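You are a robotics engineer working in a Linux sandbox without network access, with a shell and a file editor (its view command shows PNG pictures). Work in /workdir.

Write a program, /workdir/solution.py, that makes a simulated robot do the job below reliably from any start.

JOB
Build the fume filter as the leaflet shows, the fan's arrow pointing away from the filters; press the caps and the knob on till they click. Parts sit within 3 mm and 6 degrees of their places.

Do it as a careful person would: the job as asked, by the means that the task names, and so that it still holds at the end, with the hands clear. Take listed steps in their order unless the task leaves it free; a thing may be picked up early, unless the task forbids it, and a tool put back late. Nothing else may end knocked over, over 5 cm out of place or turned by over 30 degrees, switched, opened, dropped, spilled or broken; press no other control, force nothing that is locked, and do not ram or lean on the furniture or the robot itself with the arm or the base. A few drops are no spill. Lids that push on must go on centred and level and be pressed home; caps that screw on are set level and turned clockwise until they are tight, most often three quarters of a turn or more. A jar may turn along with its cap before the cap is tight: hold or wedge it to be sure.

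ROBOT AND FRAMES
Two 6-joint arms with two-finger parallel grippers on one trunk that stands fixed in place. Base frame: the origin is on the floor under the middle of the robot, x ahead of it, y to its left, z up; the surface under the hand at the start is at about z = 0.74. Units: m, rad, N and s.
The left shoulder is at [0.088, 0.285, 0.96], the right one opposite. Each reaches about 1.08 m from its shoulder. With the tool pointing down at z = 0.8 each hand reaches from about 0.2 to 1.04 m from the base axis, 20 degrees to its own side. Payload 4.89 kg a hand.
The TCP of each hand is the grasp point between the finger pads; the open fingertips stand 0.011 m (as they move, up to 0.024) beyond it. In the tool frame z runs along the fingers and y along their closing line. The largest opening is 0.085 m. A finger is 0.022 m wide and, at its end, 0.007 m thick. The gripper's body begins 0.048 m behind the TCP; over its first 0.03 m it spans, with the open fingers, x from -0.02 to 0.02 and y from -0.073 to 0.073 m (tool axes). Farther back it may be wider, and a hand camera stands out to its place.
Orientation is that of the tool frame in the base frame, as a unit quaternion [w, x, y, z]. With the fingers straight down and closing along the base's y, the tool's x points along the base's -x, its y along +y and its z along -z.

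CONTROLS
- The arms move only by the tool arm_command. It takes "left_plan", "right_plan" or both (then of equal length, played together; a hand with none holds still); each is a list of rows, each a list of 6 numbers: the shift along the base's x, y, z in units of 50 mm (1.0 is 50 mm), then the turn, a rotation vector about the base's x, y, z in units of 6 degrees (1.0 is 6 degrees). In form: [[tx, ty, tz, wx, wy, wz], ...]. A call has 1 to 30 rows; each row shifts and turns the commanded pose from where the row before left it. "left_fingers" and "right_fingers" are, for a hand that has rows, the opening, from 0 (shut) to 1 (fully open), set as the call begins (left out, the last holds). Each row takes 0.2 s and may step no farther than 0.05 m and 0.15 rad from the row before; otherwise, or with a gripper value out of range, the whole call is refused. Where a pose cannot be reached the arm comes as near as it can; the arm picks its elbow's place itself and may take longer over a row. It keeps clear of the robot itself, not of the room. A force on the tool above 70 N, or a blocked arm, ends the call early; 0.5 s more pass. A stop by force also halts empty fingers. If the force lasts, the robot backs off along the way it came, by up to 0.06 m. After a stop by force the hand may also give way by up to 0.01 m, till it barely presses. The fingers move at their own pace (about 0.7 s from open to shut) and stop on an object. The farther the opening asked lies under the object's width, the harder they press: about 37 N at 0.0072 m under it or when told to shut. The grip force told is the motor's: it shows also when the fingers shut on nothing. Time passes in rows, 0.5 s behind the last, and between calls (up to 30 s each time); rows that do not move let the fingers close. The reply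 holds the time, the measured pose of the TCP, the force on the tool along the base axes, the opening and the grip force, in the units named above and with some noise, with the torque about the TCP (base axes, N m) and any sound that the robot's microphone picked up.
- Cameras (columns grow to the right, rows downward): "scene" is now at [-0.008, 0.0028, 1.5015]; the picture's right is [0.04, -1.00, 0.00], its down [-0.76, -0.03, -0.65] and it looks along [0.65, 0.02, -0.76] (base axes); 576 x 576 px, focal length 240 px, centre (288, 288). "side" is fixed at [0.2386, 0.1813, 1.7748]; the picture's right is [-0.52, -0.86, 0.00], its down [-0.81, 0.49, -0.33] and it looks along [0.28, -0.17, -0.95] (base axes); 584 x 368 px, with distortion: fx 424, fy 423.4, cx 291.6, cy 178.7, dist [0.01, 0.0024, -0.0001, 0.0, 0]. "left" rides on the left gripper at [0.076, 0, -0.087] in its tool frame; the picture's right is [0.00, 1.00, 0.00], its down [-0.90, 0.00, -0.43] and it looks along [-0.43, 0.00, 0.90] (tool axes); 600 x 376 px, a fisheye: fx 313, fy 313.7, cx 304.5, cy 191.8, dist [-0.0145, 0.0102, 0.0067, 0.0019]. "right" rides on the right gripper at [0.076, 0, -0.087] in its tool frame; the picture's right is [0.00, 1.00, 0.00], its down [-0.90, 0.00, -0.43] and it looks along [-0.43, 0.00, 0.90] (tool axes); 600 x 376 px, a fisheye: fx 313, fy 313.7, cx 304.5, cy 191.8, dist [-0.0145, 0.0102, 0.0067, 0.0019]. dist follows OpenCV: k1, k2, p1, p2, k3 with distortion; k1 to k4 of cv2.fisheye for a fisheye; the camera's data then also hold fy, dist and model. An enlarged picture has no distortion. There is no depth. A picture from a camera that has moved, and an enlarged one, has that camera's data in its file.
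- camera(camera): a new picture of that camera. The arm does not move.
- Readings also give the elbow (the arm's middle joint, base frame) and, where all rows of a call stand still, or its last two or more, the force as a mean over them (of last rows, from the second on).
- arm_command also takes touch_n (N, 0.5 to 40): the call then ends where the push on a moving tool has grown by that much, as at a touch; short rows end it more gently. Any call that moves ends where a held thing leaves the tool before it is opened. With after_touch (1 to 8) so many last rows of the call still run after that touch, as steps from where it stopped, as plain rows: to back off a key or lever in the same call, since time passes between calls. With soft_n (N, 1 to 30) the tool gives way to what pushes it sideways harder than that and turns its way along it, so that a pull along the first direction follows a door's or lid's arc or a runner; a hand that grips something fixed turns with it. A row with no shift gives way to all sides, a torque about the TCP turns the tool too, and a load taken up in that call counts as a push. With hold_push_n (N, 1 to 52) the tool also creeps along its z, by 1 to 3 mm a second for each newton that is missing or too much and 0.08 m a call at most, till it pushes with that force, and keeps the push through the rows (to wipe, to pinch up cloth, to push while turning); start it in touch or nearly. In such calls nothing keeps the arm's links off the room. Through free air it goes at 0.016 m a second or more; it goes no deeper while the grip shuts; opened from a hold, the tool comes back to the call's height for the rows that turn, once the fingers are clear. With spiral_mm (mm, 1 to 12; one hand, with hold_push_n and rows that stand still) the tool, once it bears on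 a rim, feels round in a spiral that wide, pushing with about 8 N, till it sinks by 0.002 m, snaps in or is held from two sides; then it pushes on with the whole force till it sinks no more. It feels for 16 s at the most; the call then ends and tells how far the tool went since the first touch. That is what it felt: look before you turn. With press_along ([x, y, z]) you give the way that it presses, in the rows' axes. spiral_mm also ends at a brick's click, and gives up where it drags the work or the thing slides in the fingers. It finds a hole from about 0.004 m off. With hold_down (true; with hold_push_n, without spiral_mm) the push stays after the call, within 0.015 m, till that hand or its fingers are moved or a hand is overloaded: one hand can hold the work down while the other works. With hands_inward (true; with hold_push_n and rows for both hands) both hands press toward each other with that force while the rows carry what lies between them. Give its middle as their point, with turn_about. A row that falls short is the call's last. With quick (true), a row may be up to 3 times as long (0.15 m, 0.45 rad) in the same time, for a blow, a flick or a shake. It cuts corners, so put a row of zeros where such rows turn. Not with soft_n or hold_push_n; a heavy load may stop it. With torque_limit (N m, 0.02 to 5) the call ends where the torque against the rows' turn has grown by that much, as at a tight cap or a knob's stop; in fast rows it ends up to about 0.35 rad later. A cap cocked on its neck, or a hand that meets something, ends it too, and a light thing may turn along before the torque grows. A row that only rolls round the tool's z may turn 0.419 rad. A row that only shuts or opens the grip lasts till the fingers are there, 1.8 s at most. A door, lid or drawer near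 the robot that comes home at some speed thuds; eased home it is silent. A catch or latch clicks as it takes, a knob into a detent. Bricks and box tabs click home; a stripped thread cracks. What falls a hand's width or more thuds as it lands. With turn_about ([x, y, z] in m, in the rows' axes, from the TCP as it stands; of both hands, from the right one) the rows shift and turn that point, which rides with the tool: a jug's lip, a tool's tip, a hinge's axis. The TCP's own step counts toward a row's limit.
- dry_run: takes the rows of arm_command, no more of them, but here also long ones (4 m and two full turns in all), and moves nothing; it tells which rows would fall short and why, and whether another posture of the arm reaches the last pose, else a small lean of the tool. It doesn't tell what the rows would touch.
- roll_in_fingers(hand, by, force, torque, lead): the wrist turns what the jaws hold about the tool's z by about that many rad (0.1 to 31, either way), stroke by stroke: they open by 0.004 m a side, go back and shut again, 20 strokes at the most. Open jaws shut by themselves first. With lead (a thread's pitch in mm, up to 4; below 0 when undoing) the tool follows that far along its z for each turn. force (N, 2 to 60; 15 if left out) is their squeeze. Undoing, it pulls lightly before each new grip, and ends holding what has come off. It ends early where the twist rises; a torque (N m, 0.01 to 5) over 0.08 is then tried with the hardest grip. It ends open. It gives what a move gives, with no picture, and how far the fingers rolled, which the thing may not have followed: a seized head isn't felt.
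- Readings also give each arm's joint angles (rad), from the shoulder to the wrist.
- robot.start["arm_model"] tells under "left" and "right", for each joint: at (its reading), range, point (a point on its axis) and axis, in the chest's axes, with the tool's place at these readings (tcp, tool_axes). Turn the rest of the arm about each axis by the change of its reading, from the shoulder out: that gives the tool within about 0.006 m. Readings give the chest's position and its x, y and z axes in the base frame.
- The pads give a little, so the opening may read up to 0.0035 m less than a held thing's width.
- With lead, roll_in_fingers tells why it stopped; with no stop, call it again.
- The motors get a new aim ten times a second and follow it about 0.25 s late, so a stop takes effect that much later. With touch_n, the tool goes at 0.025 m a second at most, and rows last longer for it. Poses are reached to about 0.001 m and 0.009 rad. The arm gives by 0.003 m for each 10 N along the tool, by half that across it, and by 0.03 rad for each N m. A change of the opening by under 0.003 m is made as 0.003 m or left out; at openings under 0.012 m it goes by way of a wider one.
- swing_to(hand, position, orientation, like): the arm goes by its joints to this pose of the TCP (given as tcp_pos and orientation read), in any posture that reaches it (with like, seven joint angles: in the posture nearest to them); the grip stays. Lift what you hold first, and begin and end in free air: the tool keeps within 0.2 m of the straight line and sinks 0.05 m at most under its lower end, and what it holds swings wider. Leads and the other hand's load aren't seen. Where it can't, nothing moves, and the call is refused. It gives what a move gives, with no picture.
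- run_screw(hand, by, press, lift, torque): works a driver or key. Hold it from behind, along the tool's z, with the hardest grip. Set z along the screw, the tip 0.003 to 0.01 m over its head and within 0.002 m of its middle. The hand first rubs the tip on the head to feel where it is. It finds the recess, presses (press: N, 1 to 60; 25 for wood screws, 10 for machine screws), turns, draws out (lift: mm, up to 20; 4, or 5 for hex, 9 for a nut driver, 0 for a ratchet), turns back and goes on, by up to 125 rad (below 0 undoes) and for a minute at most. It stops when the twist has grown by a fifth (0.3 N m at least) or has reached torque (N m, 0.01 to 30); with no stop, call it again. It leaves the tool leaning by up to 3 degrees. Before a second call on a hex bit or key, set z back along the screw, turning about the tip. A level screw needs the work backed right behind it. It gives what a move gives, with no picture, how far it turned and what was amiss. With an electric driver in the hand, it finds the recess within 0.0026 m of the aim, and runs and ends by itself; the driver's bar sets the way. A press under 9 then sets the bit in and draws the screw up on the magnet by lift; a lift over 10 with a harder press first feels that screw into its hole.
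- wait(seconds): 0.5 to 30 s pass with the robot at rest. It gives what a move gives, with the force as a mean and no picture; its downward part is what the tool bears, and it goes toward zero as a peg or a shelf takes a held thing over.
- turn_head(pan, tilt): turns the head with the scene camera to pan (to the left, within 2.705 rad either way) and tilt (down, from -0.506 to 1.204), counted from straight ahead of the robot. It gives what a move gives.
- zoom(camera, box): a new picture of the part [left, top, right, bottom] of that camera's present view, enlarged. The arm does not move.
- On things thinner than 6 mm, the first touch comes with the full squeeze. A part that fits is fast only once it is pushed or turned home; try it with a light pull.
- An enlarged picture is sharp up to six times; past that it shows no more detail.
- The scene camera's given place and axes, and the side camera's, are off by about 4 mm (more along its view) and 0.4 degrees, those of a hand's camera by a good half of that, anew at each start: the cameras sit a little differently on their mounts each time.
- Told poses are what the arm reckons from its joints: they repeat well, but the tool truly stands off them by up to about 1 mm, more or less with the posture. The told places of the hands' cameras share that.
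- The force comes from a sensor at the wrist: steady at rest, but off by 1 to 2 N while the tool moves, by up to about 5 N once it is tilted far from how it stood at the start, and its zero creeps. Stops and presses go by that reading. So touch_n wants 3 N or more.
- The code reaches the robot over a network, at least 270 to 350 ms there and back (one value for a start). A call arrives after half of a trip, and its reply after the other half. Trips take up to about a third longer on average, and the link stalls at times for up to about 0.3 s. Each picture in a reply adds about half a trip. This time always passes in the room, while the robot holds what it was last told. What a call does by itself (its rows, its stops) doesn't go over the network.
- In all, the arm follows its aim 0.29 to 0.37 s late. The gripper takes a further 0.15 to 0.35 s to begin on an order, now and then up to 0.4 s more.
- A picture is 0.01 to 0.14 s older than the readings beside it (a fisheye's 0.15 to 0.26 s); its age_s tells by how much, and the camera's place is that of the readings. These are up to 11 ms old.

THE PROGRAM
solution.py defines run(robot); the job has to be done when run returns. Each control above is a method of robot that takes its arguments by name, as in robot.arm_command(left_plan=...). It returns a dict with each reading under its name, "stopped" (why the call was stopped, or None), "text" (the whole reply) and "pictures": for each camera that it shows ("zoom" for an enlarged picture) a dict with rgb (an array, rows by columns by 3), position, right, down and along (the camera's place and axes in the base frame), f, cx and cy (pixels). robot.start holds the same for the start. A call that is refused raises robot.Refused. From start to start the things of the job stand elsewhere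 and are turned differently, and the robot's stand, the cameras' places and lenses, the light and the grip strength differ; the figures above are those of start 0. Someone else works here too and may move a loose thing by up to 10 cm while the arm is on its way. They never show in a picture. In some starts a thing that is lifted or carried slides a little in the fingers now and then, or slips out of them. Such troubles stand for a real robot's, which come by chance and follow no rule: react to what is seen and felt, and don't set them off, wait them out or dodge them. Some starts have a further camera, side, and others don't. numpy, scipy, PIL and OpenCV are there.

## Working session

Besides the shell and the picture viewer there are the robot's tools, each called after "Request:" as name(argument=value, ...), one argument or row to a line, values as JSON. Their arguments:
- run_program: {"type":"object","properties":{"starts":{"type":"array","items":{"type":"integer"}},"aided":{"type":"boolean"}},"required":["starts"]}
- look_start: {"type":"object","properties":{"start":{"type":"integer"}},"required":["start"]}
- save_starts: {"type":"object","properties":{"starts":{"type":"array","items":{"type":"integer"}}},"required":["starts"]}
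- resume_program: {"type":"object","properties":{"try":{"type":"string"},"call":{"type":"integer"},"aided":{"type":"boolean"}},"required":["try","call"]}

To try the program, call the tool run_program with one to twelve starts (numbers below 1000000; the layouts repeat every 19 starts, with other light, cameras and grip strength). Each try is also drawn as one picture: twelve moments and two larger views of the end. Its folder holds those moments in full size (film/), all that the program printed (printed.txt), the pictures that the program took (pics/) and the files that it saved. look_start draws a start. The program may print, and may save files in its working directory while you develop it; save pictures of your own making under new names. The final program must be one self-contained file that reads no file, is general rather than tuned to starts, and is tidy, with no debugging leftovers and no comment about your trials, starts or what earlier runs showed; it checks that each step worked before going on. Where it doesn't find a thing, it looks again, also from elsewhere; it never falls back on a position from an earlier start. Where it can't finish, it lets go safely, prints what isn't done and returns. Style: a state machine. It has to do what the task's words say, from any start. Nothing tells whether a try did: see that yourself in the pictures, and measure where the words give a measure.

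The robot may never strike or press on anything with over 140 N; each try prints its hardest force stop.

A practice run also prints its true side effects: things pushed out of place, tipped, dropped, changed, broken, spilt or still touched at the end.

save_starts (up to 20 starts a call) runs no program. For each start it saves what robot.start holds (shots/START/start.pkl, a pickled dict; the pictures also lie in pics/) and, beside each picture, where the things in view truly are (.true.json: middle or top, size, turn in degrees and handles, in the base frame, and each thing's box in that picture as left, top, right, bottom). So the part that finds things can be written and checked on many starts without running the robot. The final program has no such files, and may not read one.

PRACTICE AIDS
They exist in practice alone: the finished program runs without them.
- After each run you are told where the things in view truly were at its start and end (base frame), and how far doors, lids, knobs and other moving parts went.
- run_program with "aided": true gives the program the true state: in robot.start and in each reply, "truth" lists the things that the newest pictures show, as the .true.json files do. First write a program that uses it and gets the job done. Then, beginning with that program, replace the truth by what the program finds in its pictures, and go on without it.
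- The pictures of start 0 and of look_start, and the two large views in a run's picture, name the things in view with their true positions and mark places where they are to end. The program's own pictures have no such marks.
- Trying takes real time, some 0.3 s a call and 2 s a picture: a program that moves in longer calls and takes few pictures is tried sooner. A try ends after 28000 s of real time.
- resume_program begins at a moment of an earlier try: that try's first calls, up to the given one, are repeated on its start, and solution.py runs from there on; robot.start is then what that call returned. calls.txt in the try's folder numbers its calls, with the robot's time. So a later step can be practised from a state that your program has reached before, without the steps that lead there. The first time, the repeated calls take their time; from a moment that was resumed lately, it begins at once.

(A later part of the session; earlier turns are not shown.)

```bash
cd /workdir && cat dev/src/25_search.py
```

```text
# ---------------------------------------------------------------- finding things

SEEN, SURE = 0.45, 0.6
# Parts whose edges are faint score lower than the others by about this factor.
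FAINT = {WINDOW: 0.8, CAP: 0.85, KNOB: 0.7}


def upper_face(shape, R):
    """For a shape that rests turned by R: the height of its upper face and the edges around that face."""
    edges = np.array(turned(shape.edges, R))
    swap = edges[:, 11] > 0.9
    edges[swap, 6:12] = edges[swap][:, [9, 10, 11, 6, 7, 8]]
    edges = edges[edges[:, 8] > 0.9]
    edges[:, :3] += edges[:, 12:13] * (edges[:, 6:9] + edges[:, 9:12])
    top = np.median(edges[:, 2])
    edges = edges[np.abs(edges[:, 2] - top) < 9 * MM]
    edges[:, 9:12] = level(edges[:, 9:12])
    return top, edges, edges[:, :3] - (0.9 if shape is POST else 2.2) * MM * edges[:, 9:12]


def tint(shape, T, pictures, others=()):
    """How well the pictures show a shape's colours: on its upper face or, for glass and round parts, within its outline."""
    values = []
    for picture in pictures:
        if shape is WINDOW or not shape.folds:
            points, along, out, rim, _ = outline(shape, T, picture, others)
            if not rim.any():
                continue
            inside, outside = (sum(picture.sample(picture.project(points + side * d * MM * out + s * along)[None])[0]
                                   for d in (1.5, 3) for s in (-1, 0, 1))[rim] / 6 for side in (-1, 1))
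            if shape is WINDOW:
                values += list(1.5 * np.clip((greenness(inside) - greenness(outside)) / 0.04, -1, 1))
            else:
                values += list(picture.likeness(inside, shape.colour) * (1 - picture.likeness(outside, shape.colour)))
        else:
            R = upended(upper_axis(T))
            _, edges, spots = upper_face(shape, R)
            spots = apply(T, spots @ R)
            rgb = picture.sample(picture.project(spots)[None])[0]
            values += list(picture.matches(rgb, edges[:, 14])[picture.shows(spots, others)])
    return max(float(np.mean(values)), 0.0) if len(values) > 5 else 0.0


def marked(shape, T, pictures, others=()):
    """How well the spots that tell a shape's way round have their colours; None where none is in view."""
    points, faces, values = apply(T, shape.marks[:, :3]), shape.marks[:, 3:6] @ T[:3, :3].T, []
    for picture in pictures if len(points) else ():
        seen = picture.shows(points, others) & ((unit(picture.pose[:3, 3] - points) * faces).sum(1) > 0.3)
        values += list(picture.matches(picture.sample(picture.project(points)[None])[0], shape.marks[:, 6])[seen])
    return float(np.mean(values)) if values else None


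def sight(shape, start, pictures, spread, others):
    """Fits a shape near a pose; gives the pose and how convincing it is (SEEN and more for a part that is there)."""
    T, support = fit(shape, start, pictures, spread, others)
    spots = marked(shape, T, pictures, others)
    colours = min(tint(shape, T, pictures, others) / 0.8, 1) * (1 if spots is None else min(0.2 + spots, 1))
    bare = max(len(outline(shape, T, picture, others)[0]) / (len(outline(shape, T, picture)[0]) + 3) for picture in pictures)
    faint = 0.8 if shape is POST and abs(T[2, 2]) < 0.7 else FAINT.get(shape, 1)
    return T, support * colours * min(2 * bare, 1) / faint


def likely_places(shape, R, floor, pictures, low, high, others=(), count=6):
    """The poses on a floor, turned by R and any yaw, where the pictures best show a shape's upper face."""
    top, edges, spots = upper_face(shape, R)
    middle = floor + np.abs(R[2]) @ shape.half
    step = (2.5 if np.ptp(spots[:, :2], axis=0).prod() > 0.01 or shape is LEAFLET else 1.25) * MM
    radius = np.linalg.norm(spots[:, :2], axis=1).max() + 6 * step
    origin, size = np.r_[np.array(low) - radius, middle + top], tuple(((np.subtract(high, low) + 2 * radius) / step).astype(int))
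    colours = np.unique(edges[:, 14]).astype(int)
    layers, views = np.zeros((size[1], size[0], 2 + len(colours)), np.float32), np.full(size[::-1], 0.01, np.float32)
    for picture in pictures:
        rgb, free = picture.flattened(origin, step, size, others)
        if not free.any():
            continue
        x, y, width, height = cv2.boundingRect(free.astype(np.uint8))
        part = np.s_[y:y + height, x:x + width]
        log = cv2.GaussianBlur(np.log(rgb[part] + 25) @ (CHANNELS * np.float32([1, 2, 2])), (0, 0), 0.7)
        gx, gy = cv2.Sobel(log, -1, 1, 0, scale=1 / 8), cv2.Sobel(log, -1, 0, 1, scale=1 / 8)
        xx, yy, xy = (cv2.transform(product, np.ones((1, 3))) for product in (gx * gx, gy * gy, gx * gy))
        energy = xx + yy + 0.03 ** 2
        smooth = cv2.GaussianBlur(rgb[part], (0, 0), 0.6)
        found = [(xx - yy) / energy, 2 * xy / energy] + [picture.likeness(smooth, list(COLOURS)[i]) for i in colours]
        layers[part] += np.dstack(found) * free[part][..., None]
        views[part] += free[part]
    layers /= views[..., None]
    own = layers[..., 2 + list(colours).index(list(COLOURS).index(shape.colour))]
    span = int(np.ptp(spots[:, :2], axis=0).min() / step) + 3
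    seeds = cv2.blur(own ** 2, (span, span)) > 0.08
    rim = int(radius / step) + 1
    seeds[:rim], seeds[-rim:], seeds[:, :rim], seeds[:, -rim:] = False, False, False, False
    seeds = np.flatnonzero(seeds)
    if not len(seeds):
        return []
    edges, spots = edges[::len(edges) // 70 + 1], spots[::len(edges) // 70 + 1]
    layer, flat = 2 + np.searchsorted(colours, edges[:, 14]), layers.reshape(-1, layers.shape[2])
    folds = shape.folds if abs(R[2, 2]) > 0.9 else 2 if shape.reversible else 1
    yaws = np.arange(-np.pi / folds, np.pi / folds, 2.2 * step / radius) if folds else [0.0]
    scores = np.zeros((len(yaws), len(seeds)))
    for k, yaw in enumerate(yaws):
        on, inside, outside = (np.round(points @ turn(yaw * Z).T / step).astype(int) @ [1, size[0], 0]
                               for points in (edges[:, :3], spots, edges[:, :3] + 2.5 * step * edges[:, 9:12]))
        hopeful = np.flatnonzero(flat[seeds[:, None] + inside[::6], layer[::6]].mean(1) > 0.3)
        angle, places = 2 * (np.arctan2(edges[:, 10], edges[:, 9]) + yaw), seeds[hopeful, None]
        sharp = np.maximum(flat[places + on, 0] * np.cos(angle) + flat[places + on, 1] * np.sin(angle), 0)
        scores[k, hopeful] = (np.sqrt(sharp) * flat[places + inside, layer] * (1 - 0.7 * flat[places + outside, layer] ** 2)).mean(1)
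    points = origin + np.c_[seeds % size[0], seeds // size[0], 0 * seeds] * step - top * Z
    best, which, poses = scores.max(0), scores.argmax(0), []
    while len(poses) < count and best.max() > 0.1:
        i = best.argmax()
        poses.append((best[i], pose(points[i], turn(yaws[which[i]] * Z) @ R)))
        best[np.linalg.norm(points - points[i], axis=1) < max(radius / 2, 12 * MM)] = 0
    return poses


class Sketch:
    """A picture's edges, as straight segments and as a map for each direction, and how far it sees before known things."""
    BINS = 12

    def __init__(self, picture, others):
        self.picture, self.eye, self.side = picture, picture.pose[:3, 3], len(picture.rgb)
        light = cv2.GaussianBlur((picture.rgb / 255) ** 2.2, (0, 0), 1.1)
        gx, gy = (cv2.Sobel(light @ CHANNELS, -1, dx, 1 - dx, scale=1 / 8) for dx in (1, 0))
        xx, yy, xy = (cv2.GaussianBlur(product.sum(2), (0, 0), 0.6) for product in (gx * gx, gy * gy, gx * gy))
        contrast, angle = np.sqrt(xx + yy) / (light.mean(2) + 0.01) ** 0.8, np.arctan2(2 * xy, xx - yy) / 2
        pixels, normal = np.mgrid[:self.side, :self.side][::-1].transpose(1, 2, 0), np.dstack([np.cos(angle), np.sin(angle)])
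        beside = [cv2.remap(contrast, (pixels + s * normal).astype(np.float32), None, cv2.INTER_LINEAR) for s in (-1, 1)]
        weight = (contrast >= np.maximum(*beside)) * (1 - 1 / (1 + (contrast / 0.025) ** 2))
        self.depth = entry(self.eye, self.rays(pixels[2::4, 2::4].reshape(-1, 2)), picture.blockers + list(others), 1 * MM)
        self.maps, segments = [], []
        for k in range(self.BINS):
            own = (weight * (np.cos(2 * (angle - k * np.pi / self.BINS)) > 0.88)).astype(np.float32)
            spread = np.maximum.reduce([cv2.dilate(own, np.ones((n, n))) * share for n, share in ((3, 1), (5, 0.75), (7, 0.45), (11, 0.2))])
            self.maps.append(spread - 0.5 * cv2.blur(spread, (25, 25)))
            _, labels, stats, _ = cv2.connectedComponentsWithStats((own > 0.2).astype(np.uint8))
            for i in 1 + np.flatnonzero(stats[1:, 4] > 25):
                x, y, width, height, _ = stats[i]
                points = np.argwhere(labels[y:y + height, x:x + width] == i)[:, ::-1] + [x, y]
                along = np.linalg.svd(points - points.mean(0), full_matrices=False)[2][0]
                reach = (points - points.mean(0)) @ along
                segments.append(points.mean(0) + np.outer([reach.min(), reach.max()], along))
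        self.maps, self.segments = np.array(self.maps), self.rays(np.reshape(segments, (-1, 2))).reshape(-1, 2, 3)

    def rays(self, pixels):
        return unit(np.c_[(pixels - self.picture.centre) / self.picture.f, np.ones(len(pixels))] @ self.picture.pose[:3, :3].T)

    def read(self, points, along):
        """How clear an edge there is at each point in the given direction, and which of the points are in view."""
        pixels = self.picture.project(points)
        dx, dy = (self.picture.project(points + along) - pixels).T
        x, y = np.clip(pixels + 0.5, 0, self.side - 1).astype(int).T
        seen = self.picture.holds(pixels) & (np.linalg.norm(points - self.eye, axis=1) < self.depth[y // 4 * (self.side // 4) + x // 4])
        return self.maps[np.round(np.arctan2(dx, -dy) / np.pi * self.BINS).astype(int) % self.BINS, y, x] * seen, seen

    def rate(self, edges, places, turns):
        """For many poses of a box at once, how well its edges lie on those of the picture."""
        eyes = np.einsum("ni,nij->nj", self.eye - places, turns)
        facing = [eyes @ edges[:, i:i + 3].T > (edges[:, :3] * edges[:, i:i + 3]).sum(1) for i in (6, 9)]
        n, m = np.nonzero(facing[0] | facing[1])
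        points, along = (np.einsum("nij,nj->ni", turns[n], edges[m, i:i + 3]) for i in (0, 3))
        clear, seen = self.read(places[n] + points, along)
        return np.bincount(n, clear, len(places)) / (np.bincount(n, 0.3 + 0.7 * seen, len(places)) + 1e-9)


def strange_lines(sketches, low, high):
    """The ends of straight edges in space that all pictures agree on and that belong to no known thing, table or tray."""
    found = []
    for a, b in itertools.permutations(sketches, 2):
        planes = unit(np.cross(b.segments[:, 0], b.segments[:, 1]))
        depths = (planes @ (b.eye - a.eye))[:, None] / (np.einsum("sei,ti->ste", a.segments, planes) + 1e-12)
        ends = (a.eye + a.segments[:, None] * depths[..., None]).reshape(-1, 2, 3)
        heights, length = ends[..., 2] - TABLE_Z, np.linalg.norm(ends[:, 0] - ends[:, 1], axis=1)
        keep = (ends[..., :2] > low).all((1, 2)) & (ends[..., :2] < high).all((1, 2)) & (length > 0.02) & (length < 0.2)
        keep &= (heights.min(1) > -2 * MM) & (heights.max(1) > 3 * MM) & (heights.max(1) < 0.2) & (np.abs(heights - TRAY).max(1) > 2 * MM)
        found.append(ends[keep])
    ends = np.vstack(found)
    along = np.repeat(ends[:, 1] - ends[:, 0], 12, axis=0)
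    points = np.repeat(ends[:, 0], 12, axis=0) + along * np.tile(np.linspace(0.05, 0.95, 12), len(ends))[:, None]
    clear = np.sort([sketch.read(points, 0.05 * along)[0].reshape(-1, 12).mean(1) for sketch in sketches], axis=0)
    score, lines = np.maximum(clear, 0.1).prod(0) * np.linalg.norm(along[::12], axis=1) ** 0.7, []
    while len(lines) < 70 and score.max(initial=0) > 0:
        lines.append(ends[score.argmax()])
        way = unit(lines[-1][1] - lines[-1][0])
        score[np.linalg.norm(np.cross(ends - lines[-1][0], way), axis=2).max(1) < 4 * MM] = 0
    return lines


def tumbled(shape, sketches, lines, count):
    """Rough poses of a box-like shape that lies any way at all: hung by one of its edges on each line and swung around it."""
    centre, half = shape.boxes[0][0][:3, 3], np.abs(corners(shape.boxes[:1 + (shape is not LID)]) - shape.boxes[0][0][:3, 3]).max(0)
    edges, rng = slab_shape("", 2 * half / MM, shape.colour).edges, np.random.default_rng(0)
    edges = edges[np.linalg.norm(edges[:, 3:6], axis=1) > 2 * MM]
    edges = edges[np.linspace(0, len(edges) - 1, 40).astype(int)]

    def best(places, turns, keep):
        above = places[:, 2] - np.abs(turns[:, 2]) @ half > TABLE_Z - 3 * MM
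        score = np.full(len(places), -1.0)
        score[above] = sum(sketch.rate(edges, places[above], turns[above]) for sketch in sketches) / len(sketches)
        order = np.argsort(-score)[:keep]
        return score[order], places[order], turns[order]

    found = []
    for a, b in lines:
        way, length, places, turns = unit(b - a), np.linalg.norm(b - a), [], []
        for axis in [axis for axis in AXES if abs(axis @ half) > max(0.02, length / 2 - 0.005)]:
            swung = turn(np.outer(np.radians(np.arange(0, 360, 4)), way)) @ turn(swing(axis, way))
            room = abs(axis @ half) - length / 2
            for slide in np.linspace(-room, room, min(int(abs(room) / 0.004) + 1, 5)):
                places.append((a + b) / 2 + slide * way - swung @ (half * (axis == 0)))
                turns.append(swung)
        if places:
            found.append(best(np.vstack(places), np.vstack(turns), 3))
    poses = []
    for score, places, turns in sorted(found, key=lambda draws: -draws[0][0])[:4 * count]:
        for size in (4 * MM, 2.5 * MM, 1.5 * MM, 1 * MM):
            copies, jolt = np.arange(300) % len(places), rng.normal(size=(300, 6)) * size * (np.arange(300) >= len(places))[:, None]
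            score, places, turns = best(places[copies] + jolt[:, :3] * 0.6, turn(jolt[:, 3:] * 0.6 / half.max()) @ turns[copies], 10)
        poses.append((score[0], pose(places[0] - turns[0] @ centre, turns[0])))
    poses.sort(key=lambda found: -found[0])
    return [(s, T) for i, (s, T) in enumerate(poses) if all(np.linalg.norm(T[:3, 3] - K[:3, 3]) > 3 * MM for _, K in poses[:i])][:count]


@dataclass(eq=False)
class Part:
    """A loose part and how convincingly it was seen."""
    shape: Shape
    pose: np.ndarray
    merit: float

    @property
    def boxes(self):
        return placed(self.pose, self.shape.boxes)


def bottom(shape, T):
    up = np.abs(T[2, :3])
    return T[2, 3] - (up if shape.folds else np.array([np.hypot(up[0], up[1]), 0, up[2]])) @ shape.half


def core(shape, T):
    """Points a little inside a shape's surface."""
    return apply(T, skin([(B, half - 2.4 * MM) for B, half in shape.boxes], 4 * MM))


def rested(shape, T):
    """The pose made exactly level on the table or a tray, where it is nearly so."""
    if not shape.folds and abs(T[2, 2]) < 0.7:
        T = T @ pose(R=turn(wrap(4 * heading(T[2, :3])) / 4 * Z))
    lean = swing(T[:3, :3] @ upper_axis(T), Z)
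    flat = pose(T[:3, 3], turn(lean) @ T[:3, :3])
    sink = min((floor - bottom(shape, flat) for floor in (TABLE_Z, TABLE_Z + TRAY)), key=abs)
    return shifted(flat, sink * Z) if np.linalg.norm(lean) < np.radians(3) and abs(sink) < 3.5 * MM else T


class Floor:
    """A map of where the pictures have shown bare wood. What else they show is taken for the trays' rails and pins."""
    STEP, SIZE, RAIL_TOP = 2 * MM, (330, 700), TABLE_Z + TRAY + 13 * MM

    def __init__(self, centre):
        self.origin = np.r_[centre[:2] - np.array(self.SIZE) * self.STEP / 2, TABLE_Z + TRAY]
        self.seen, self.bare = np.zeros((2, *self.SIZE[::-1]), bool)

    def add(self, pictures, known):
        for picture in pictures:
            rgb, free = picture.flattened(self.origin, self.STEP, self.SIZE, known)
            self.seen |= free
            self.bare |= free & (picture.likeness(rgb, "wood") > 0.3)

    def clutter(self, T):
        """Points on top of the clutter around a place."""
        rows, columns = np.nonzero(self.seen & ~self.bare)
        points = np.c_[self.origin[:2] + np.c_[columns, rows] * self.STEP, np.full(len(rows), self.RAIL_TOP)]
        return points[np.linalg.norm(points - T[:3, 3], axis=1) < 0.12]


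class Survey:
    """A search of some pictures between two corners. accept(shape, pose, gap) tells whether a part can be somewhere."""

    def __init__(self, pictures, low, high, floors, accept):
        self.pictures, self.low, self.high, self.floors, self.accept = pictures, low, high, floors, accept

    def resting(self, shape, up, count, others):
        """Rough poses of a shape that rests with one of its axes up. A round part shows as a spot however it lies."""
        for floor in self.floors:
            R = upended(up) if shape.folds else np.eye(3)
            for score, T in likely_places(shape, R, floor, self.pictures, self.low, self.high, others, count):
                if not shape.folds:
                    for yaw in np.radians(np.arange(0, 360, 30)) if up[0] else [0]:
                        yield pose(np.r_[T[:2, 3], floor + abs(up @ shape.half)], turn(yaw * Z) @ upended(up))
                elif score > 0.22:
                    yield T

    def fallen(self, shape, others):
        """Rough poses of a box-like shape that lies any way at all."""
        sketches = [Sketch(picture, others) for picture in self.pictures]
        turns = ([k * np.pi / 8 * Z for k in range(4)] if shape is POST else [0 * Z] if shape.reversible else
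                 [0 * Z, np.pi * X, np.pi * Y, np.pi * Z])
        for _, T in tumbled(shape, sketches, strange_lines(sketches, self.low, self.high), 10 if shape is POST else 5):
            centre = pose(shape.boxes[0][0][:3, 3])
            yield from (T @ centre @ pose(R=turn(vector)) @ inverse(centre) for vector in turns)

    def find(self, shape, count, others, thorough):
        """Up to count parts of one shape. The likelier ways to lie are tried first, and all of them if thorough."""
        ups = [Z] if shape is LID else [Z, -Z, X] if not shape.folds else [Z, X, Y] if shape.reversible else AXES
        ways = [(self.resting(shape, up, 14 if shape is WINDOW else count + 5, others),
                 (3, 3, 4, 5, 5, 4) if shape.folds else (3, 3, 2.5, 1, 1, 12 if up[0] else 0.1)) for up in ups]
        if shape.folds and thorough:
            ways.append((self.fallen(shape, others), (3, 3, 3, 6, 6, 6) if shape is POST else (2, 2, 2, 3, 3, 3)))
        sightings, kept, sure = [], [], 0.8 if thorough else SURE
        for starts, spread in ways:
            for start in starts:
                if self.accept(shape, start, -3 * MM) and not any(merit > sure and near(start, T, 0.012, np.pi) for T, merit in kept):
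                    sightings.append(sight(shape, start, self.pictures, spread, others))
            kept = []
            for T, merit in sorted(sightings, key=lambda sighting: -sighting[1]):
                if merit > SEEN and self.accept(shape, T, 0) and all(distance(core(shape, T), placed(K, shape.boxes)) > 0 for K, _ in kept):
                    kept.append((T, merit))
            if sum(merit > sure for _, merit in kept) >= count:
                break
        return [Part(shape, rested(shape, T), merit) for T, merit in kept[:count]]
```

```bash
cd /workdir && cat dev/src/30_arm.py dev/src/40_plan.py
```

```text
# ---------------------------------------------------------------- arms

FULL_OPENING = 0.0853
WRIST_TO_TCP, WRIST_LINK, WRIST_OFFSET, ARM_LENGTH = 0.242, 0.1, 0.134, 0.817
HALF_TABLE = 0.64
CARRY_Z, CLEAR_Z = TABLE_Z + 0.135, TABLE_Z + 0.13
STILL = [0.0] * 6


def fingertip(opening):
    """How far the fingertips stand beyond the TCP."""
    return 0.0244 - 0.057 + np.sqrt(0.057 ** 2 - (opening / 2 - 0.0053) ** 2)


def gripper_boxes(opening):
    """In the tool frame: the two pads and fingers, then the knuckles, the body, the wrist and the camera."""
    y, tip = opening / 2 / MM, fingertip(opening) / MM
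    return ([box(-11, 11, s * y, s * (y + 7), tip - 38, tip) for s in (-1, 1)]
            + [box(-9, 9, s * (y + 7), s * (y + 13.2), tip - 40, tip - 6) for s in (-1, 1)]
            + [box(-19, 19, s * min(y, max(y - 14, 10)), s * (y + 32), -52, tip - 39) for s in (-1, 1)]
            + [box(-20, 20, -73, 73, -90, -50), box(-36, 36, -36, 36, -290, -76),
               box(30, 100, -15, 15, -120, -76), box(-59, -30, -18, 18, -120, -74)])


def upward(tool):
    """The steepest way up along the pads."""
    return unit(Z - tool[2, 1] * tool[:3, 1])


class Slipped(Exception):
    """The held part has left the fingers."""


class Arm:
    """An arm with its gripper and camera. load holds the boxes of what it carries, in the tool frame."""

    def __init__(self, robot, name):
        self.robot, self.name = robot, name
        self.side = 1 if name == "left" else -1
        self.shoulder = np.array(robot.start["chest position"]) + robot.start["arm_model"][name]["point"][0]
        self.middle, self.keep_out, self.load, self.clicked = -0.07 * self.side, [], [], False
        self.read(robot.start)
        self.lens = robot.start["pictures"][name]
        self.mount = inverse(self.pose) @ camera_pose(self.lens)
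        self.correction = np.eye(4)

    def read(self, reply):
        w, x, y, z = reply[self.name + "_orientation"]
        self.pose = pose(reply[self.name + "_tcp_pos"], Rotation.from_quat([x, y, z, w]).as_matrix())
        self.opening = reply[self.name + "_opening"]
        self.clicked |= any("heard" in line and ("snap" in line or "click" in line) for line in reply["text"].splitlines())
        if self.load and (self.opening < 0.001 or "left the tool" in str(reply["stopped"])):
            self.load = []
            raise Slipped
        return reply

    def posture(self, T):
        """For a tool pose: the reach that is left, the arm's heading, its last joint's angle and points along its wrist."""
        wrist = T[:3, 3] - WRIST_TO_TCP * T[:3, 2]
        out = wrist - self.shoulder
        pan = heading(out) + self.side * np.arcsin(WRIST_OFFSET / max(np.hypot(out[0], out[1]), 1.5 * WRIST_OFFSET))
        across = np.array([-np.sin(pan), np.cos(pan), 0])
        link = unit(np.cross(T[:3, 2], across))
        span = np.linalg.norm(out - WRIST_LINK * link + self.side * WRIST_OFFSET * across)
        roll = np.arctan2(link @ -T[:3, 1], -link @ T[:3, 0])
        housing = wrist - WRIST_LINK * link + self.side * np.linspace(-0.04, 0.2, 7)[:, None] * across
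        return ARM_LENGTH - span, pan, roll, housing

    def reaches(self, T, spare=0.006):
        """Whether the arm can take a pose with its wrist over the table, beyond whose end a wall may stand."""
        left, _, roll, housing = self.posture(T)
        return spare < left < 0.52 and abs(roll) < 2.9 and self.side * (housing[-1, 1] - self.middle) < HALF_TABLE

    @property
    def rest(self):
        return pose([0.35, self.middle + 0.42 * self.side, 1.17], DOWN)

    def way(self, start, goal):
        """Poses from start to goal, a row apart, turning the way round that the last joint allows."""
        tilts = [swing(-Z, T[:3, 2]) for T in (start, goal)]
        yaws = [heading(-turn(-t) @ T[:3, 0]) for t, T in zip(tilts, (start, goal))]
        allowed = sum(self.posture(goal)[1:3]) - sum(self.posture(start)[1:3])
        spin = allowed + wrap(yaws[1] - yaws[0] - allowed)
        angle = np.hypot(spin, np.linalg.norm(tilts[1] - tilts[0])) * 1.1
        count = int(max(np.linalg.norm(goal[:3, 3] - start[:3, 3]) / 0.045, angle / 0.14)) + 1
        return [pose(start[:3, 3] + s * (goal[:3, 3] - start[:3, 3]),
                     turn(tilts[0] + s * (tilts[1] - tilts[0])) @ turn((yaws[0] + s * spin) * Z) @ DOWN)
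                for s in np.arange(1, count + 1) / count]

    def aloft(self, T):
        """The nearest pose within reach in which gripper and load clear all that stands on the table."""
        points = corners(gripper_boxes(0.02) + self.load)
        T = shifted(T, max(CARRY_Z - apply(T, points)[:, 2].min(), 0) * Z)
        for _ in range(80):
            left, _, _, housing = self.posture(T)
            if self.side * (housing[-1, 1] - self.middle) > HALF_TABLE:
                T = shifted(T, -3 * MM * self.side * Y)
            elif left < 0.004 or distance(apply(T, points), self.keep_out) < 0.012:
                T = shifted(T, 3 * MM * level(self.shoulder - T[:3, 3]))
            else:
                break
        return T

    def hover(self, tool):
        """The pose above a grasp from which the fingers come down by feel."""
        heights = np.linspace(max(0.035, CLEAR_Z - tool[2, 3]), 0.035, 8)
        poses = [shifted(tool, height * upward(tool)) for height in heights]
        return next((T for T in poses if self.reaches(T)), poses[-1])

    def play(self, steps, opening=None, **options):
        """Runs rows given as shift (m) and turn (rad); tells whether a stop ended them."""
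        steps = np.array(steps, float)
        shifts = np.diff(np.round(np.cumsum(steps[:, :3], 0), 4), axis=0, prepend=0)
        rows = np.c_[shifts / 0.05, np.degrees(steps[:, 3:]) / 6].tolist()
        if opening is not None:
            options[self.name + "_fingers"] = float(np.clip(opening / FULL_OPENING, 0, 1))
        for first in range(0, len(rows), 30):
            if self.read(self.robot.arm_command(**{self.name + "_plan": rows[first:first + 30]}, **options))["stopped"]:
                return True
        return False

    def move(self, *goals, opening=None, **options):
        path = [self.pose]
        for goal in goals:
            path += self.way(path[-1], goal)
        return self.play([difference(b, a) for a, b in zip(path, path[1:])] + [STILL] * 2, opening, **options)

    def travel(self, goal, opening=None):
        """Goes up, across and down to the goal; tells whether it got there."""
        for _ in range(2):
            up, over = self.aloft(self.pose), self.aloft(goal)
            stopped = self.move(up, up, *[self.aloft(T) for T in self.way(up, over)], over, goal, opening=opening)
            if stopped or near(self.pose, goal, 4 * MM, 0.04):
                return not stopped
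        return False

    def park(self):
        if not near(self.pose, self.aloft(self.rest), 0.03, 0.1):
            self.travel(self.aloft(self.rest))

    def shift(self, d, step=0.04, **options):
        count = int(np.linalg.norm(d) / step) + 1
        return self.play([np.r_[np.asarray(d) / count, 0, 0, 0]] * count + [STILL], **options)

    def fingers(self, opening):
        """Sets the opening and waits till the fingers stand."""
        self.play([STILL] * 5, opening)
        for _ in range(4):
            before = self.opening
            self.play([STILL])
            if abs(self.opening - before) < 0.3 * MM:
                break

    def settle(self, goal, point, rise, within=0.2 * MM, angle=0.003):
        """Brings a point of the tool frame exactly over its place at the goal pose.

        The arm leaves out very small steps, so each correction is made as the end of a larger one, rise higher up.
        """
        for attempt in range(10):
            if not near(self.pose, goal, 0.012, 0.05):
                return
            spin = difference(goal, self.pose)[3:]
            turning = np.abs(spin) > np.array([0.008, 0.008, angle]) * (1 + attempt / 8)
            spin = spin * turning
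            miss = apply(goal, point) - self.pose[:3, 3] - turn(spin) @ self.pose[:3, :3] @ point
            moving = np.r_[np.abs(miss[:2]) > within * (1 + attempt / 8), False]
            if not (moving.any() or turning.any()):
                return
            away = np.r_[moving * 10 * MM * np.array([-1, self.side, 0]), turning * np.array([0.04, 0.04, 0.09])]
            back = np.r_[miss * moving - away[:3], turn_of(turn(spin) @ turn(-away[3:]))]
            count = int(rise / 0.04) + 1
            up, down = np.r_[rise * Z, 0, 0, 0] / count, np.r_[(miss[2] - rise) * Z, 0, 0, 0] / count
            self.play([up] * count + [away, STILL, back, STILL] + [down] * count + [STILL])

    def facing(self, target, eye):
        """A tool pose near eye in which the camera looks at the target, with the tool as upright as can be."""
        for _ in range(40):
            options = []
            for yaw in np.radians(np.arange(-120, 121, 15)):
                R = turn(yaw * Z) @ DOWN
                lean = swing(R @ self.mount[:3, :3] @ unit(Z - 0.1 * Y), unit(target - eye))
                T = pose(eye - turn(lean) @ R @ self.mount[:3, 3], turn(lean) @ R)
                if self.reaches(T, 0.02):
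                    options.append((np.linalg.norm(lean) + 0.12 * abs(yaw), T))
            if options:
                return min(options, key=lambda option: option[0])[1]
            eye = eye + 0.015 * level(np.array([0.5, self.middle + 0.2 * self.side, 0]) - eye)
        return self.pose

    def eye(self, T=None):
        return (self.pose if T is None else T) @ self.mount @ self.correction

    def pixels(self, points):
        """Where points lie in the hand camera's whole (fisheye) picture."""
        local = apply(inverse(self.eye()), points)
        radius = np.maximum(np.hypot(local[:, 0], local[:, 1]), 1e-9)
        theta = np.arctan2(radius, local[:, 2])
        return local[:, :2] * (self.lens["f"] * theta / radius)[:, None] + [self.lens["cx"], self.lens["cy"]]

    def look(self, points, margin=0.0):
        """An enlarged picture of the part of the view that holds these points, with a margin around them."""
        height, width = self.lens["rgb"].shape[:2]
        around = (np.reshape(points, (-1, 1, 3)) + margin * np.array(AXES)).reshape(-1, 3)
        reply = self.robot.zoom(camera=self.name, box=square_around(self.pixels(around), width, height))
        return Picture(reply["pictures"]["zoom"], self, placed(self.pose, gripper_boxes(self.opening)))


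# ---------------------------------------------------------------- choosing hand and grasp

# A window is held by its upper edge and let go this far above its seat: lower down the fingers would meet the filters.
WINDOW_DROP = 20.5 * MM
TILTS = np.radians([0, 10, -10, 20, -20, 28, -28, 36, -36, 45, -45])


@dataclass(eq=False)
class Grasp:
    """The tool's pose in a part's frame, the width between the pads, and how far down its sides they go."""
    tool: np.ndarray
    width: float
    depth: float
    cost: float

    @property
    def opening(self):
        return min(self.width + 11 * MM, FULL_OPENING)

    @property
    def release(self):
        return max(self.width + 3.5 * MM, 13 * MM)


@dataclass
class Move:
    """One carry: to the part's place (final), to a spot for taking it anew, or to the other hand, which takes it (onward)."""
    cost: float
    part: Part
    arm: Arm
    grasp: Grasp
    start: np.ndarray
    goal: np.ndarray
    final: bool
    onward: "Move" = None


@functools.cache
def gripper_skin(opening):
    boxes = gripper_boxes(opening)
    return skin(boxes[:4], 3 * MM), skin(boxes[4:], 8 * MM)


def round_grasps(shape):
    """Grasps of a cap or knob: the lower corner of the leaning fingertips goes down beside it almost to its floor."""
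    for (closing, up), tilt in itertools.product([(s * Y, up) for s in (1, -1) for up in AXES[:4]] + [(Z, X), (-Z, X)], TILTS):
        side, width, share = np.cross(up, closing), 2 * abs(closing @ shape.half), abs(tilt) / TILTS.max()
        R = turn(tilt * closing) @ np.c_[side, closing, -up]
        way = 1 if R[:, 0] @ up <= 0 else -1
        corner = ((2.5 - share) * MM - abs(up @ shape.half)) * up + way * (11 - 7 * share) * MM * side
        yield Grasp(pose(corner - R @ [way * 11 * MM, 0, fingertip(width)], R), width, 2 * abs(up @ shape.half) - 2 * MM, 0.0)


@functools.cache
def grasps(shape):
    """Grasps over each face of a shape, leaning about the line along which the fingers close."""
    if not shape.folds:
        return list(round_grasps(shape))
    middle, half = (3 * MM * Z, np.array([38, 7, 11]) * MM) if shape is LID else (np.zeros(3), shape.half)
    deep = WINDOW_DROP - 0.5 * MM if shape is WINDOW else 22 * MM
    slides = {WINDOW: (14, 34, 60), LID: (0,)}.get(shape, (0, -18, 18, -32, 32))
    found = []
    for closing, up in itertools.product(AXES, [Z] if shape is LID else AXES):
        width, top, side = 2 * abs(closing @ half), abs(up @ half), np.cross(up, closing)
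        if closing @ up or width > 0.082 or shape is LID and closing[0]:
            continue
        full = min(deep, 2 * top - min(0.4 * top, 2.5 * MM))
        depths = (full, 0.011) if full > 0.015 and shape is not LID else (full,)
        for depth, tilt, slide in itertools.product(depths, TILTS, slides):
            R, inset = turn(tilt * closing) @ np.c_[side, closing, -up], min(depth / 2, top)
            reach = (depth - inset - 11 * MM * abs(np.sin(tilt))) / np.cos(tilt)
            tool = pose(middle + (top - inset) * up + slide * MM * side + (reach - fingertip(width)) * R[:, 2], R)
            if (abs(slide) + 8) * MM < abs(side @ half) and distance(apply(tool, gripper_skin(width)[1]), shape.boxes) > 2 * MM:
                awkward = abs(slide - slides[0]) / 32 + (width > 0.05) + 2 * (depth < full) + 2 * abs(tilt) * (full < 0.015)
                found.append(Grasp(tool, width, depth, awkward))
    return found


def alike(shape, T):
    """All poses in which a shape looks as it does at T."""
    folds = shape.folds or 24
    return [T @ pose(R=turn(2 * np.pi * k / folds * Z) @ turn(flip * np.pi * X))
            for k in range(folds) for flip in range(1 + shape.reversible)]


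class Relief:
    """How high things stand around a place, on a millimetre grid that is turned like the place."""
    SIZE = 900

    def __init__(self, T, boxes, floor=TABLE_Z):
        self.boxes = boxes
        self.to_grid = inverse(pose(T[:3, 3] * [1, 1, 0], turn(heading(T[:3, 0]) * Z)))
        heights = np.full((self.SIZE, self.SIZE), floor, np.float32)
        for points in sorted((apply(self.to_grid, corners([b])) for b in boxes), key=lambda points: points[:, 2].max()):
            hull = cv2.convexHull(((points[:, :2] / MM + self.SIZE / 2) * 16).astype(np.int32))
            cv2.fillConvexPoly(heights, hull, max(points[:, 2].max(), floor), shift=4)
        self.heights = {margin: cv2.dilate(heights, np.ones((2 * margin + 1,) * 2)) for margin in (0, 3, 10, 45)}

    def gap(self, points, margin):
        """How far points, given in the grid's frame, stay above everything within margin (mm) of them."""
        cells = (points[:, :2] / MM + (self.SIZE + 1) / 2).astype(int).clip(0, self.SIZE - 1)
        return (points[:, 2] - self.heights[margin][cells[:, 1], cells[:, 0]]).min()


def hold_costs(shape, poses, arms, relief, clutter=np.zeros((0, 3)), on_base=False, plain=False):
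    """For each arm and grasp (plain: of the usual ones), how awkward it is to hold a shape in the best of these poses, and which that is."""
    costs = np.full((len(poses), len(arms), len(grasps(shape))), np.inf)
    screens = [(B, half) for B, half in relief.boxes if distance(poses[0][None, :3, 3] + 0.05 * Z, [(B, half)], 1) < 0.1]
    for (i, T), (k, grasp) in itertools.product(enumerate(poses), enumerate(grasps(shape))):
        if T[2, :3] @ grasp.tool[:3, 2] > -0.66 or plain and grasp.cost > 1.6 + (shape.half.min() < 0.007):
            continue
        tool, opening = T @ grasp.tool, grasp.release if on_base else grasp.opening
        fingers, body = (apply(relief.to_grid @ tool, points) for points in gripper_skin(opening))
        if relief.gap(fingers, 0) < 0.3 * MM or relief.gap(body, 3) < 3 * MM:
            continue
        tilt = np.arccos(min(-tool[2, 2], 1))
        cost = (tilt / 0.5) ** 2 + on_base * (tilt / 0.55) ** 4 + 0.7 * (relief.gap(fingers, 3) < 0) + 0.7 * (relief.gap(body, 10) < 8 * MM)
        x, y, z = apply(inverse(tool), clutter).T
        touched = (np.abs(x) < 13 * MM) & (np.abs(y) > grasp.width / 2 - 3 * MM) & (np.abs(y) < opening / 2 + 15 * MM) & (z < fingertip(grasp.width))
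        cost += 0.5 * min(touched.sum(), 12)
        cost += 1.5 * hidden(T[None, :3, 3] + 0.015 * Z, arms[0].eye(shifted(tool, 0.03 * Z))[:3, 3], screens, 0)[0]
        high = shifted(tool, (CARRY_Z + 0.005 - bottom(shape, T)) * Z)
        for j, (arm, other) in enumerate(zip(arms, arms[::-1])):
            _, _, roll, housing = arm.posture(tool)
            apart = np.linalg.norm(np.array([tool[:2, 3], housing[0, :2]]) - other.rest[:2, 3], axis=1).min()
            if (apart > 0.26 and arm.reaches(tool) and relief.gap(apply(relief.to_grid, housing), 45) > 0.06
                    and arm.reaches(high if on_base else shifted(tool, 0.045 * upward(tool)))):
                stretch = min(np.exp(-arm.posture(high)[0] / 0.015), 2)
                costs[i, j, k] = cost + 0.08 * roll ** 2 + stretch + 3 * max(-arm.side * (tool[1, 3] - arm.middle), 0)
    return costs.min(0), costs.argmin(0)


def resting_poses(shape, spot):
    """The ways in which a shape can be set down safely at a spot on the table. A round part may drop a little."""
    ups = [Z] if shape in (LID, POST) else [up for up in AXES if shape.half[up == 0].min() > 4.5 * MM] if shape.folds else [Z, X]
    return [pose(spot + (abs(up @ shape.half) + 5.5 * MM * (not shape.folds)) * Z, turn(yaw * Z) @ upended(up))
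            for up in ups for yaw in np.radians(np.arange(0, 360, 30))]


def shunned(tool, barred):
    """How much a tool pose is like those that have failed."""
    return sum((tool[:3, 1] @ B[:3, 1]) ** 2 * np.exp(-(np.linalg.norm(tool[:2, 3] - B[:2, 3]) / 0.018) ** 2)
               * (2 + 2 * near(tool, B, 1, 0.3)) for B in barred)


def meeting(shape, first, last, arms, spot):
    """The easiest way to pass a part from hand to hand over the spot: cost, giver, both grasps and the part's pose."""
    tools = np.array([grasp.tool for grasp in grasps(shape)])
    apart = np.linalg.norm(tools[:, None, :3, 3] - tools[:, :3, 3], axis=2) > 0.034
    crossing = np.abs(tools[:, :3, 2] @ tools[:, :3, 2].T - 0.1) < 0.45
    totals = np.where(apart & crossing, first[:, :, None] + last[::-1, None], np.inf)
    pairs = np.argwhere(np.isfinite(totals))
    for j, k, m in pairs[np.argsort(totals[tuple(pairs.T)])[:4000]]:
        give, take = grasps(shape)[k], grasps(shape)[m]
        down, across = unit(give.tool[:3, 2] + take.tool[:3, 2]), unit(give.tool[:3, 2] - take.tool[:3, 2]) * arms[j].side
        R = np.array([np.cross(across, down), -across, -down])
        T = pose(spot + 0.23 * Z - R @ take.tool[:3, 3], R)
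        if (arms[j].reaches(T @ give.tool, 0.02) and arms[1 - j].reaches(T @ take.tool, 0.02)
                and distance(apply(give.tool, np.vstack(gripper_skin(give.opening))),
                             placed(take.tool, gripper_boxes(take.opening + 0.01))) > 6 * MM):
            return totals[j, k, m], j, k, m, T
    return np.inf, 0, 0, 0, None


def plan(part, goal, arms, others, clutter, spot, barred):
    """The first carry of the easiest way to bring a part to its goal, by way of the spot if there is one."""
    shape = part.shape
    own = np.array([grasp.cost for grasp in grasps(shape)])
    starts, goals = alike(shape, part.pose), alike(shape, shifted(goal, WINDOW_DROP * (shape is WINDOW) * Z))
    floor = min(bottom(shape, part.pose), TABLE_Z + TRAY)
    first, which = hold_costs(shape, starts, arms, Relief(part.pose, others, floor), clutter)
    for j, k in np.argwhere(np.isfinite(first)):
        first[j, k] += own[k] + shunned(starts[which[j, k]] @ grasps(shape)[k].tool, barred)
    last, ending = hold_costs(shape, goals, arms, Relief(goal, others), on_base=True)

    def finishing(T):
        """A part that has a top goes to the base only after it has been seen standing upright."""
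        return last if shape.reversible or T[2, 2] > 0.9 else last + np.inf

    def move(cost, j, k, destination=None):
        final = destination is None
        return Move(cost, part, arms[j], grasps(shape)[k], starts[which[j, k]],
                    alike(shape, goal)[ending[j, k]] if final else destination, final)

    rests, by_rest = resting_poses(shape, spot) if spot is not None else [], []
    if rests:
        relief, onward = Relief(pose(spot), others), np.inf
        holds = np.array([hold_costs(shape, [T], arms, relief, plain=True)[0] for T in rests])
        for _ in range(3):
            to_go = (holds + own + np.minimum([finishing(T) for T in rests], onward)).min((1, 2))
            by_rest = holds + 3 + to_go[:, None, None]
            onward = by_rest.min(0)
    totals = first + np.array([finishing(part.pose), *by_rest])
    n, j, k = np.unravel_index(totals.argmin(), totals.shape)
    best = move(totals[n, j, k], j, k, rests[n - 1] if n else None)
    if spot is not None and shape.reversible:
        cost, j, k, m, T = meeting(shape, first, last + own + 5, arms, spot)
        if cost < best.cost:
            best = move(cost, j, k, T)
            best.onward = move(0, 1 - j, m)
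    return best
```

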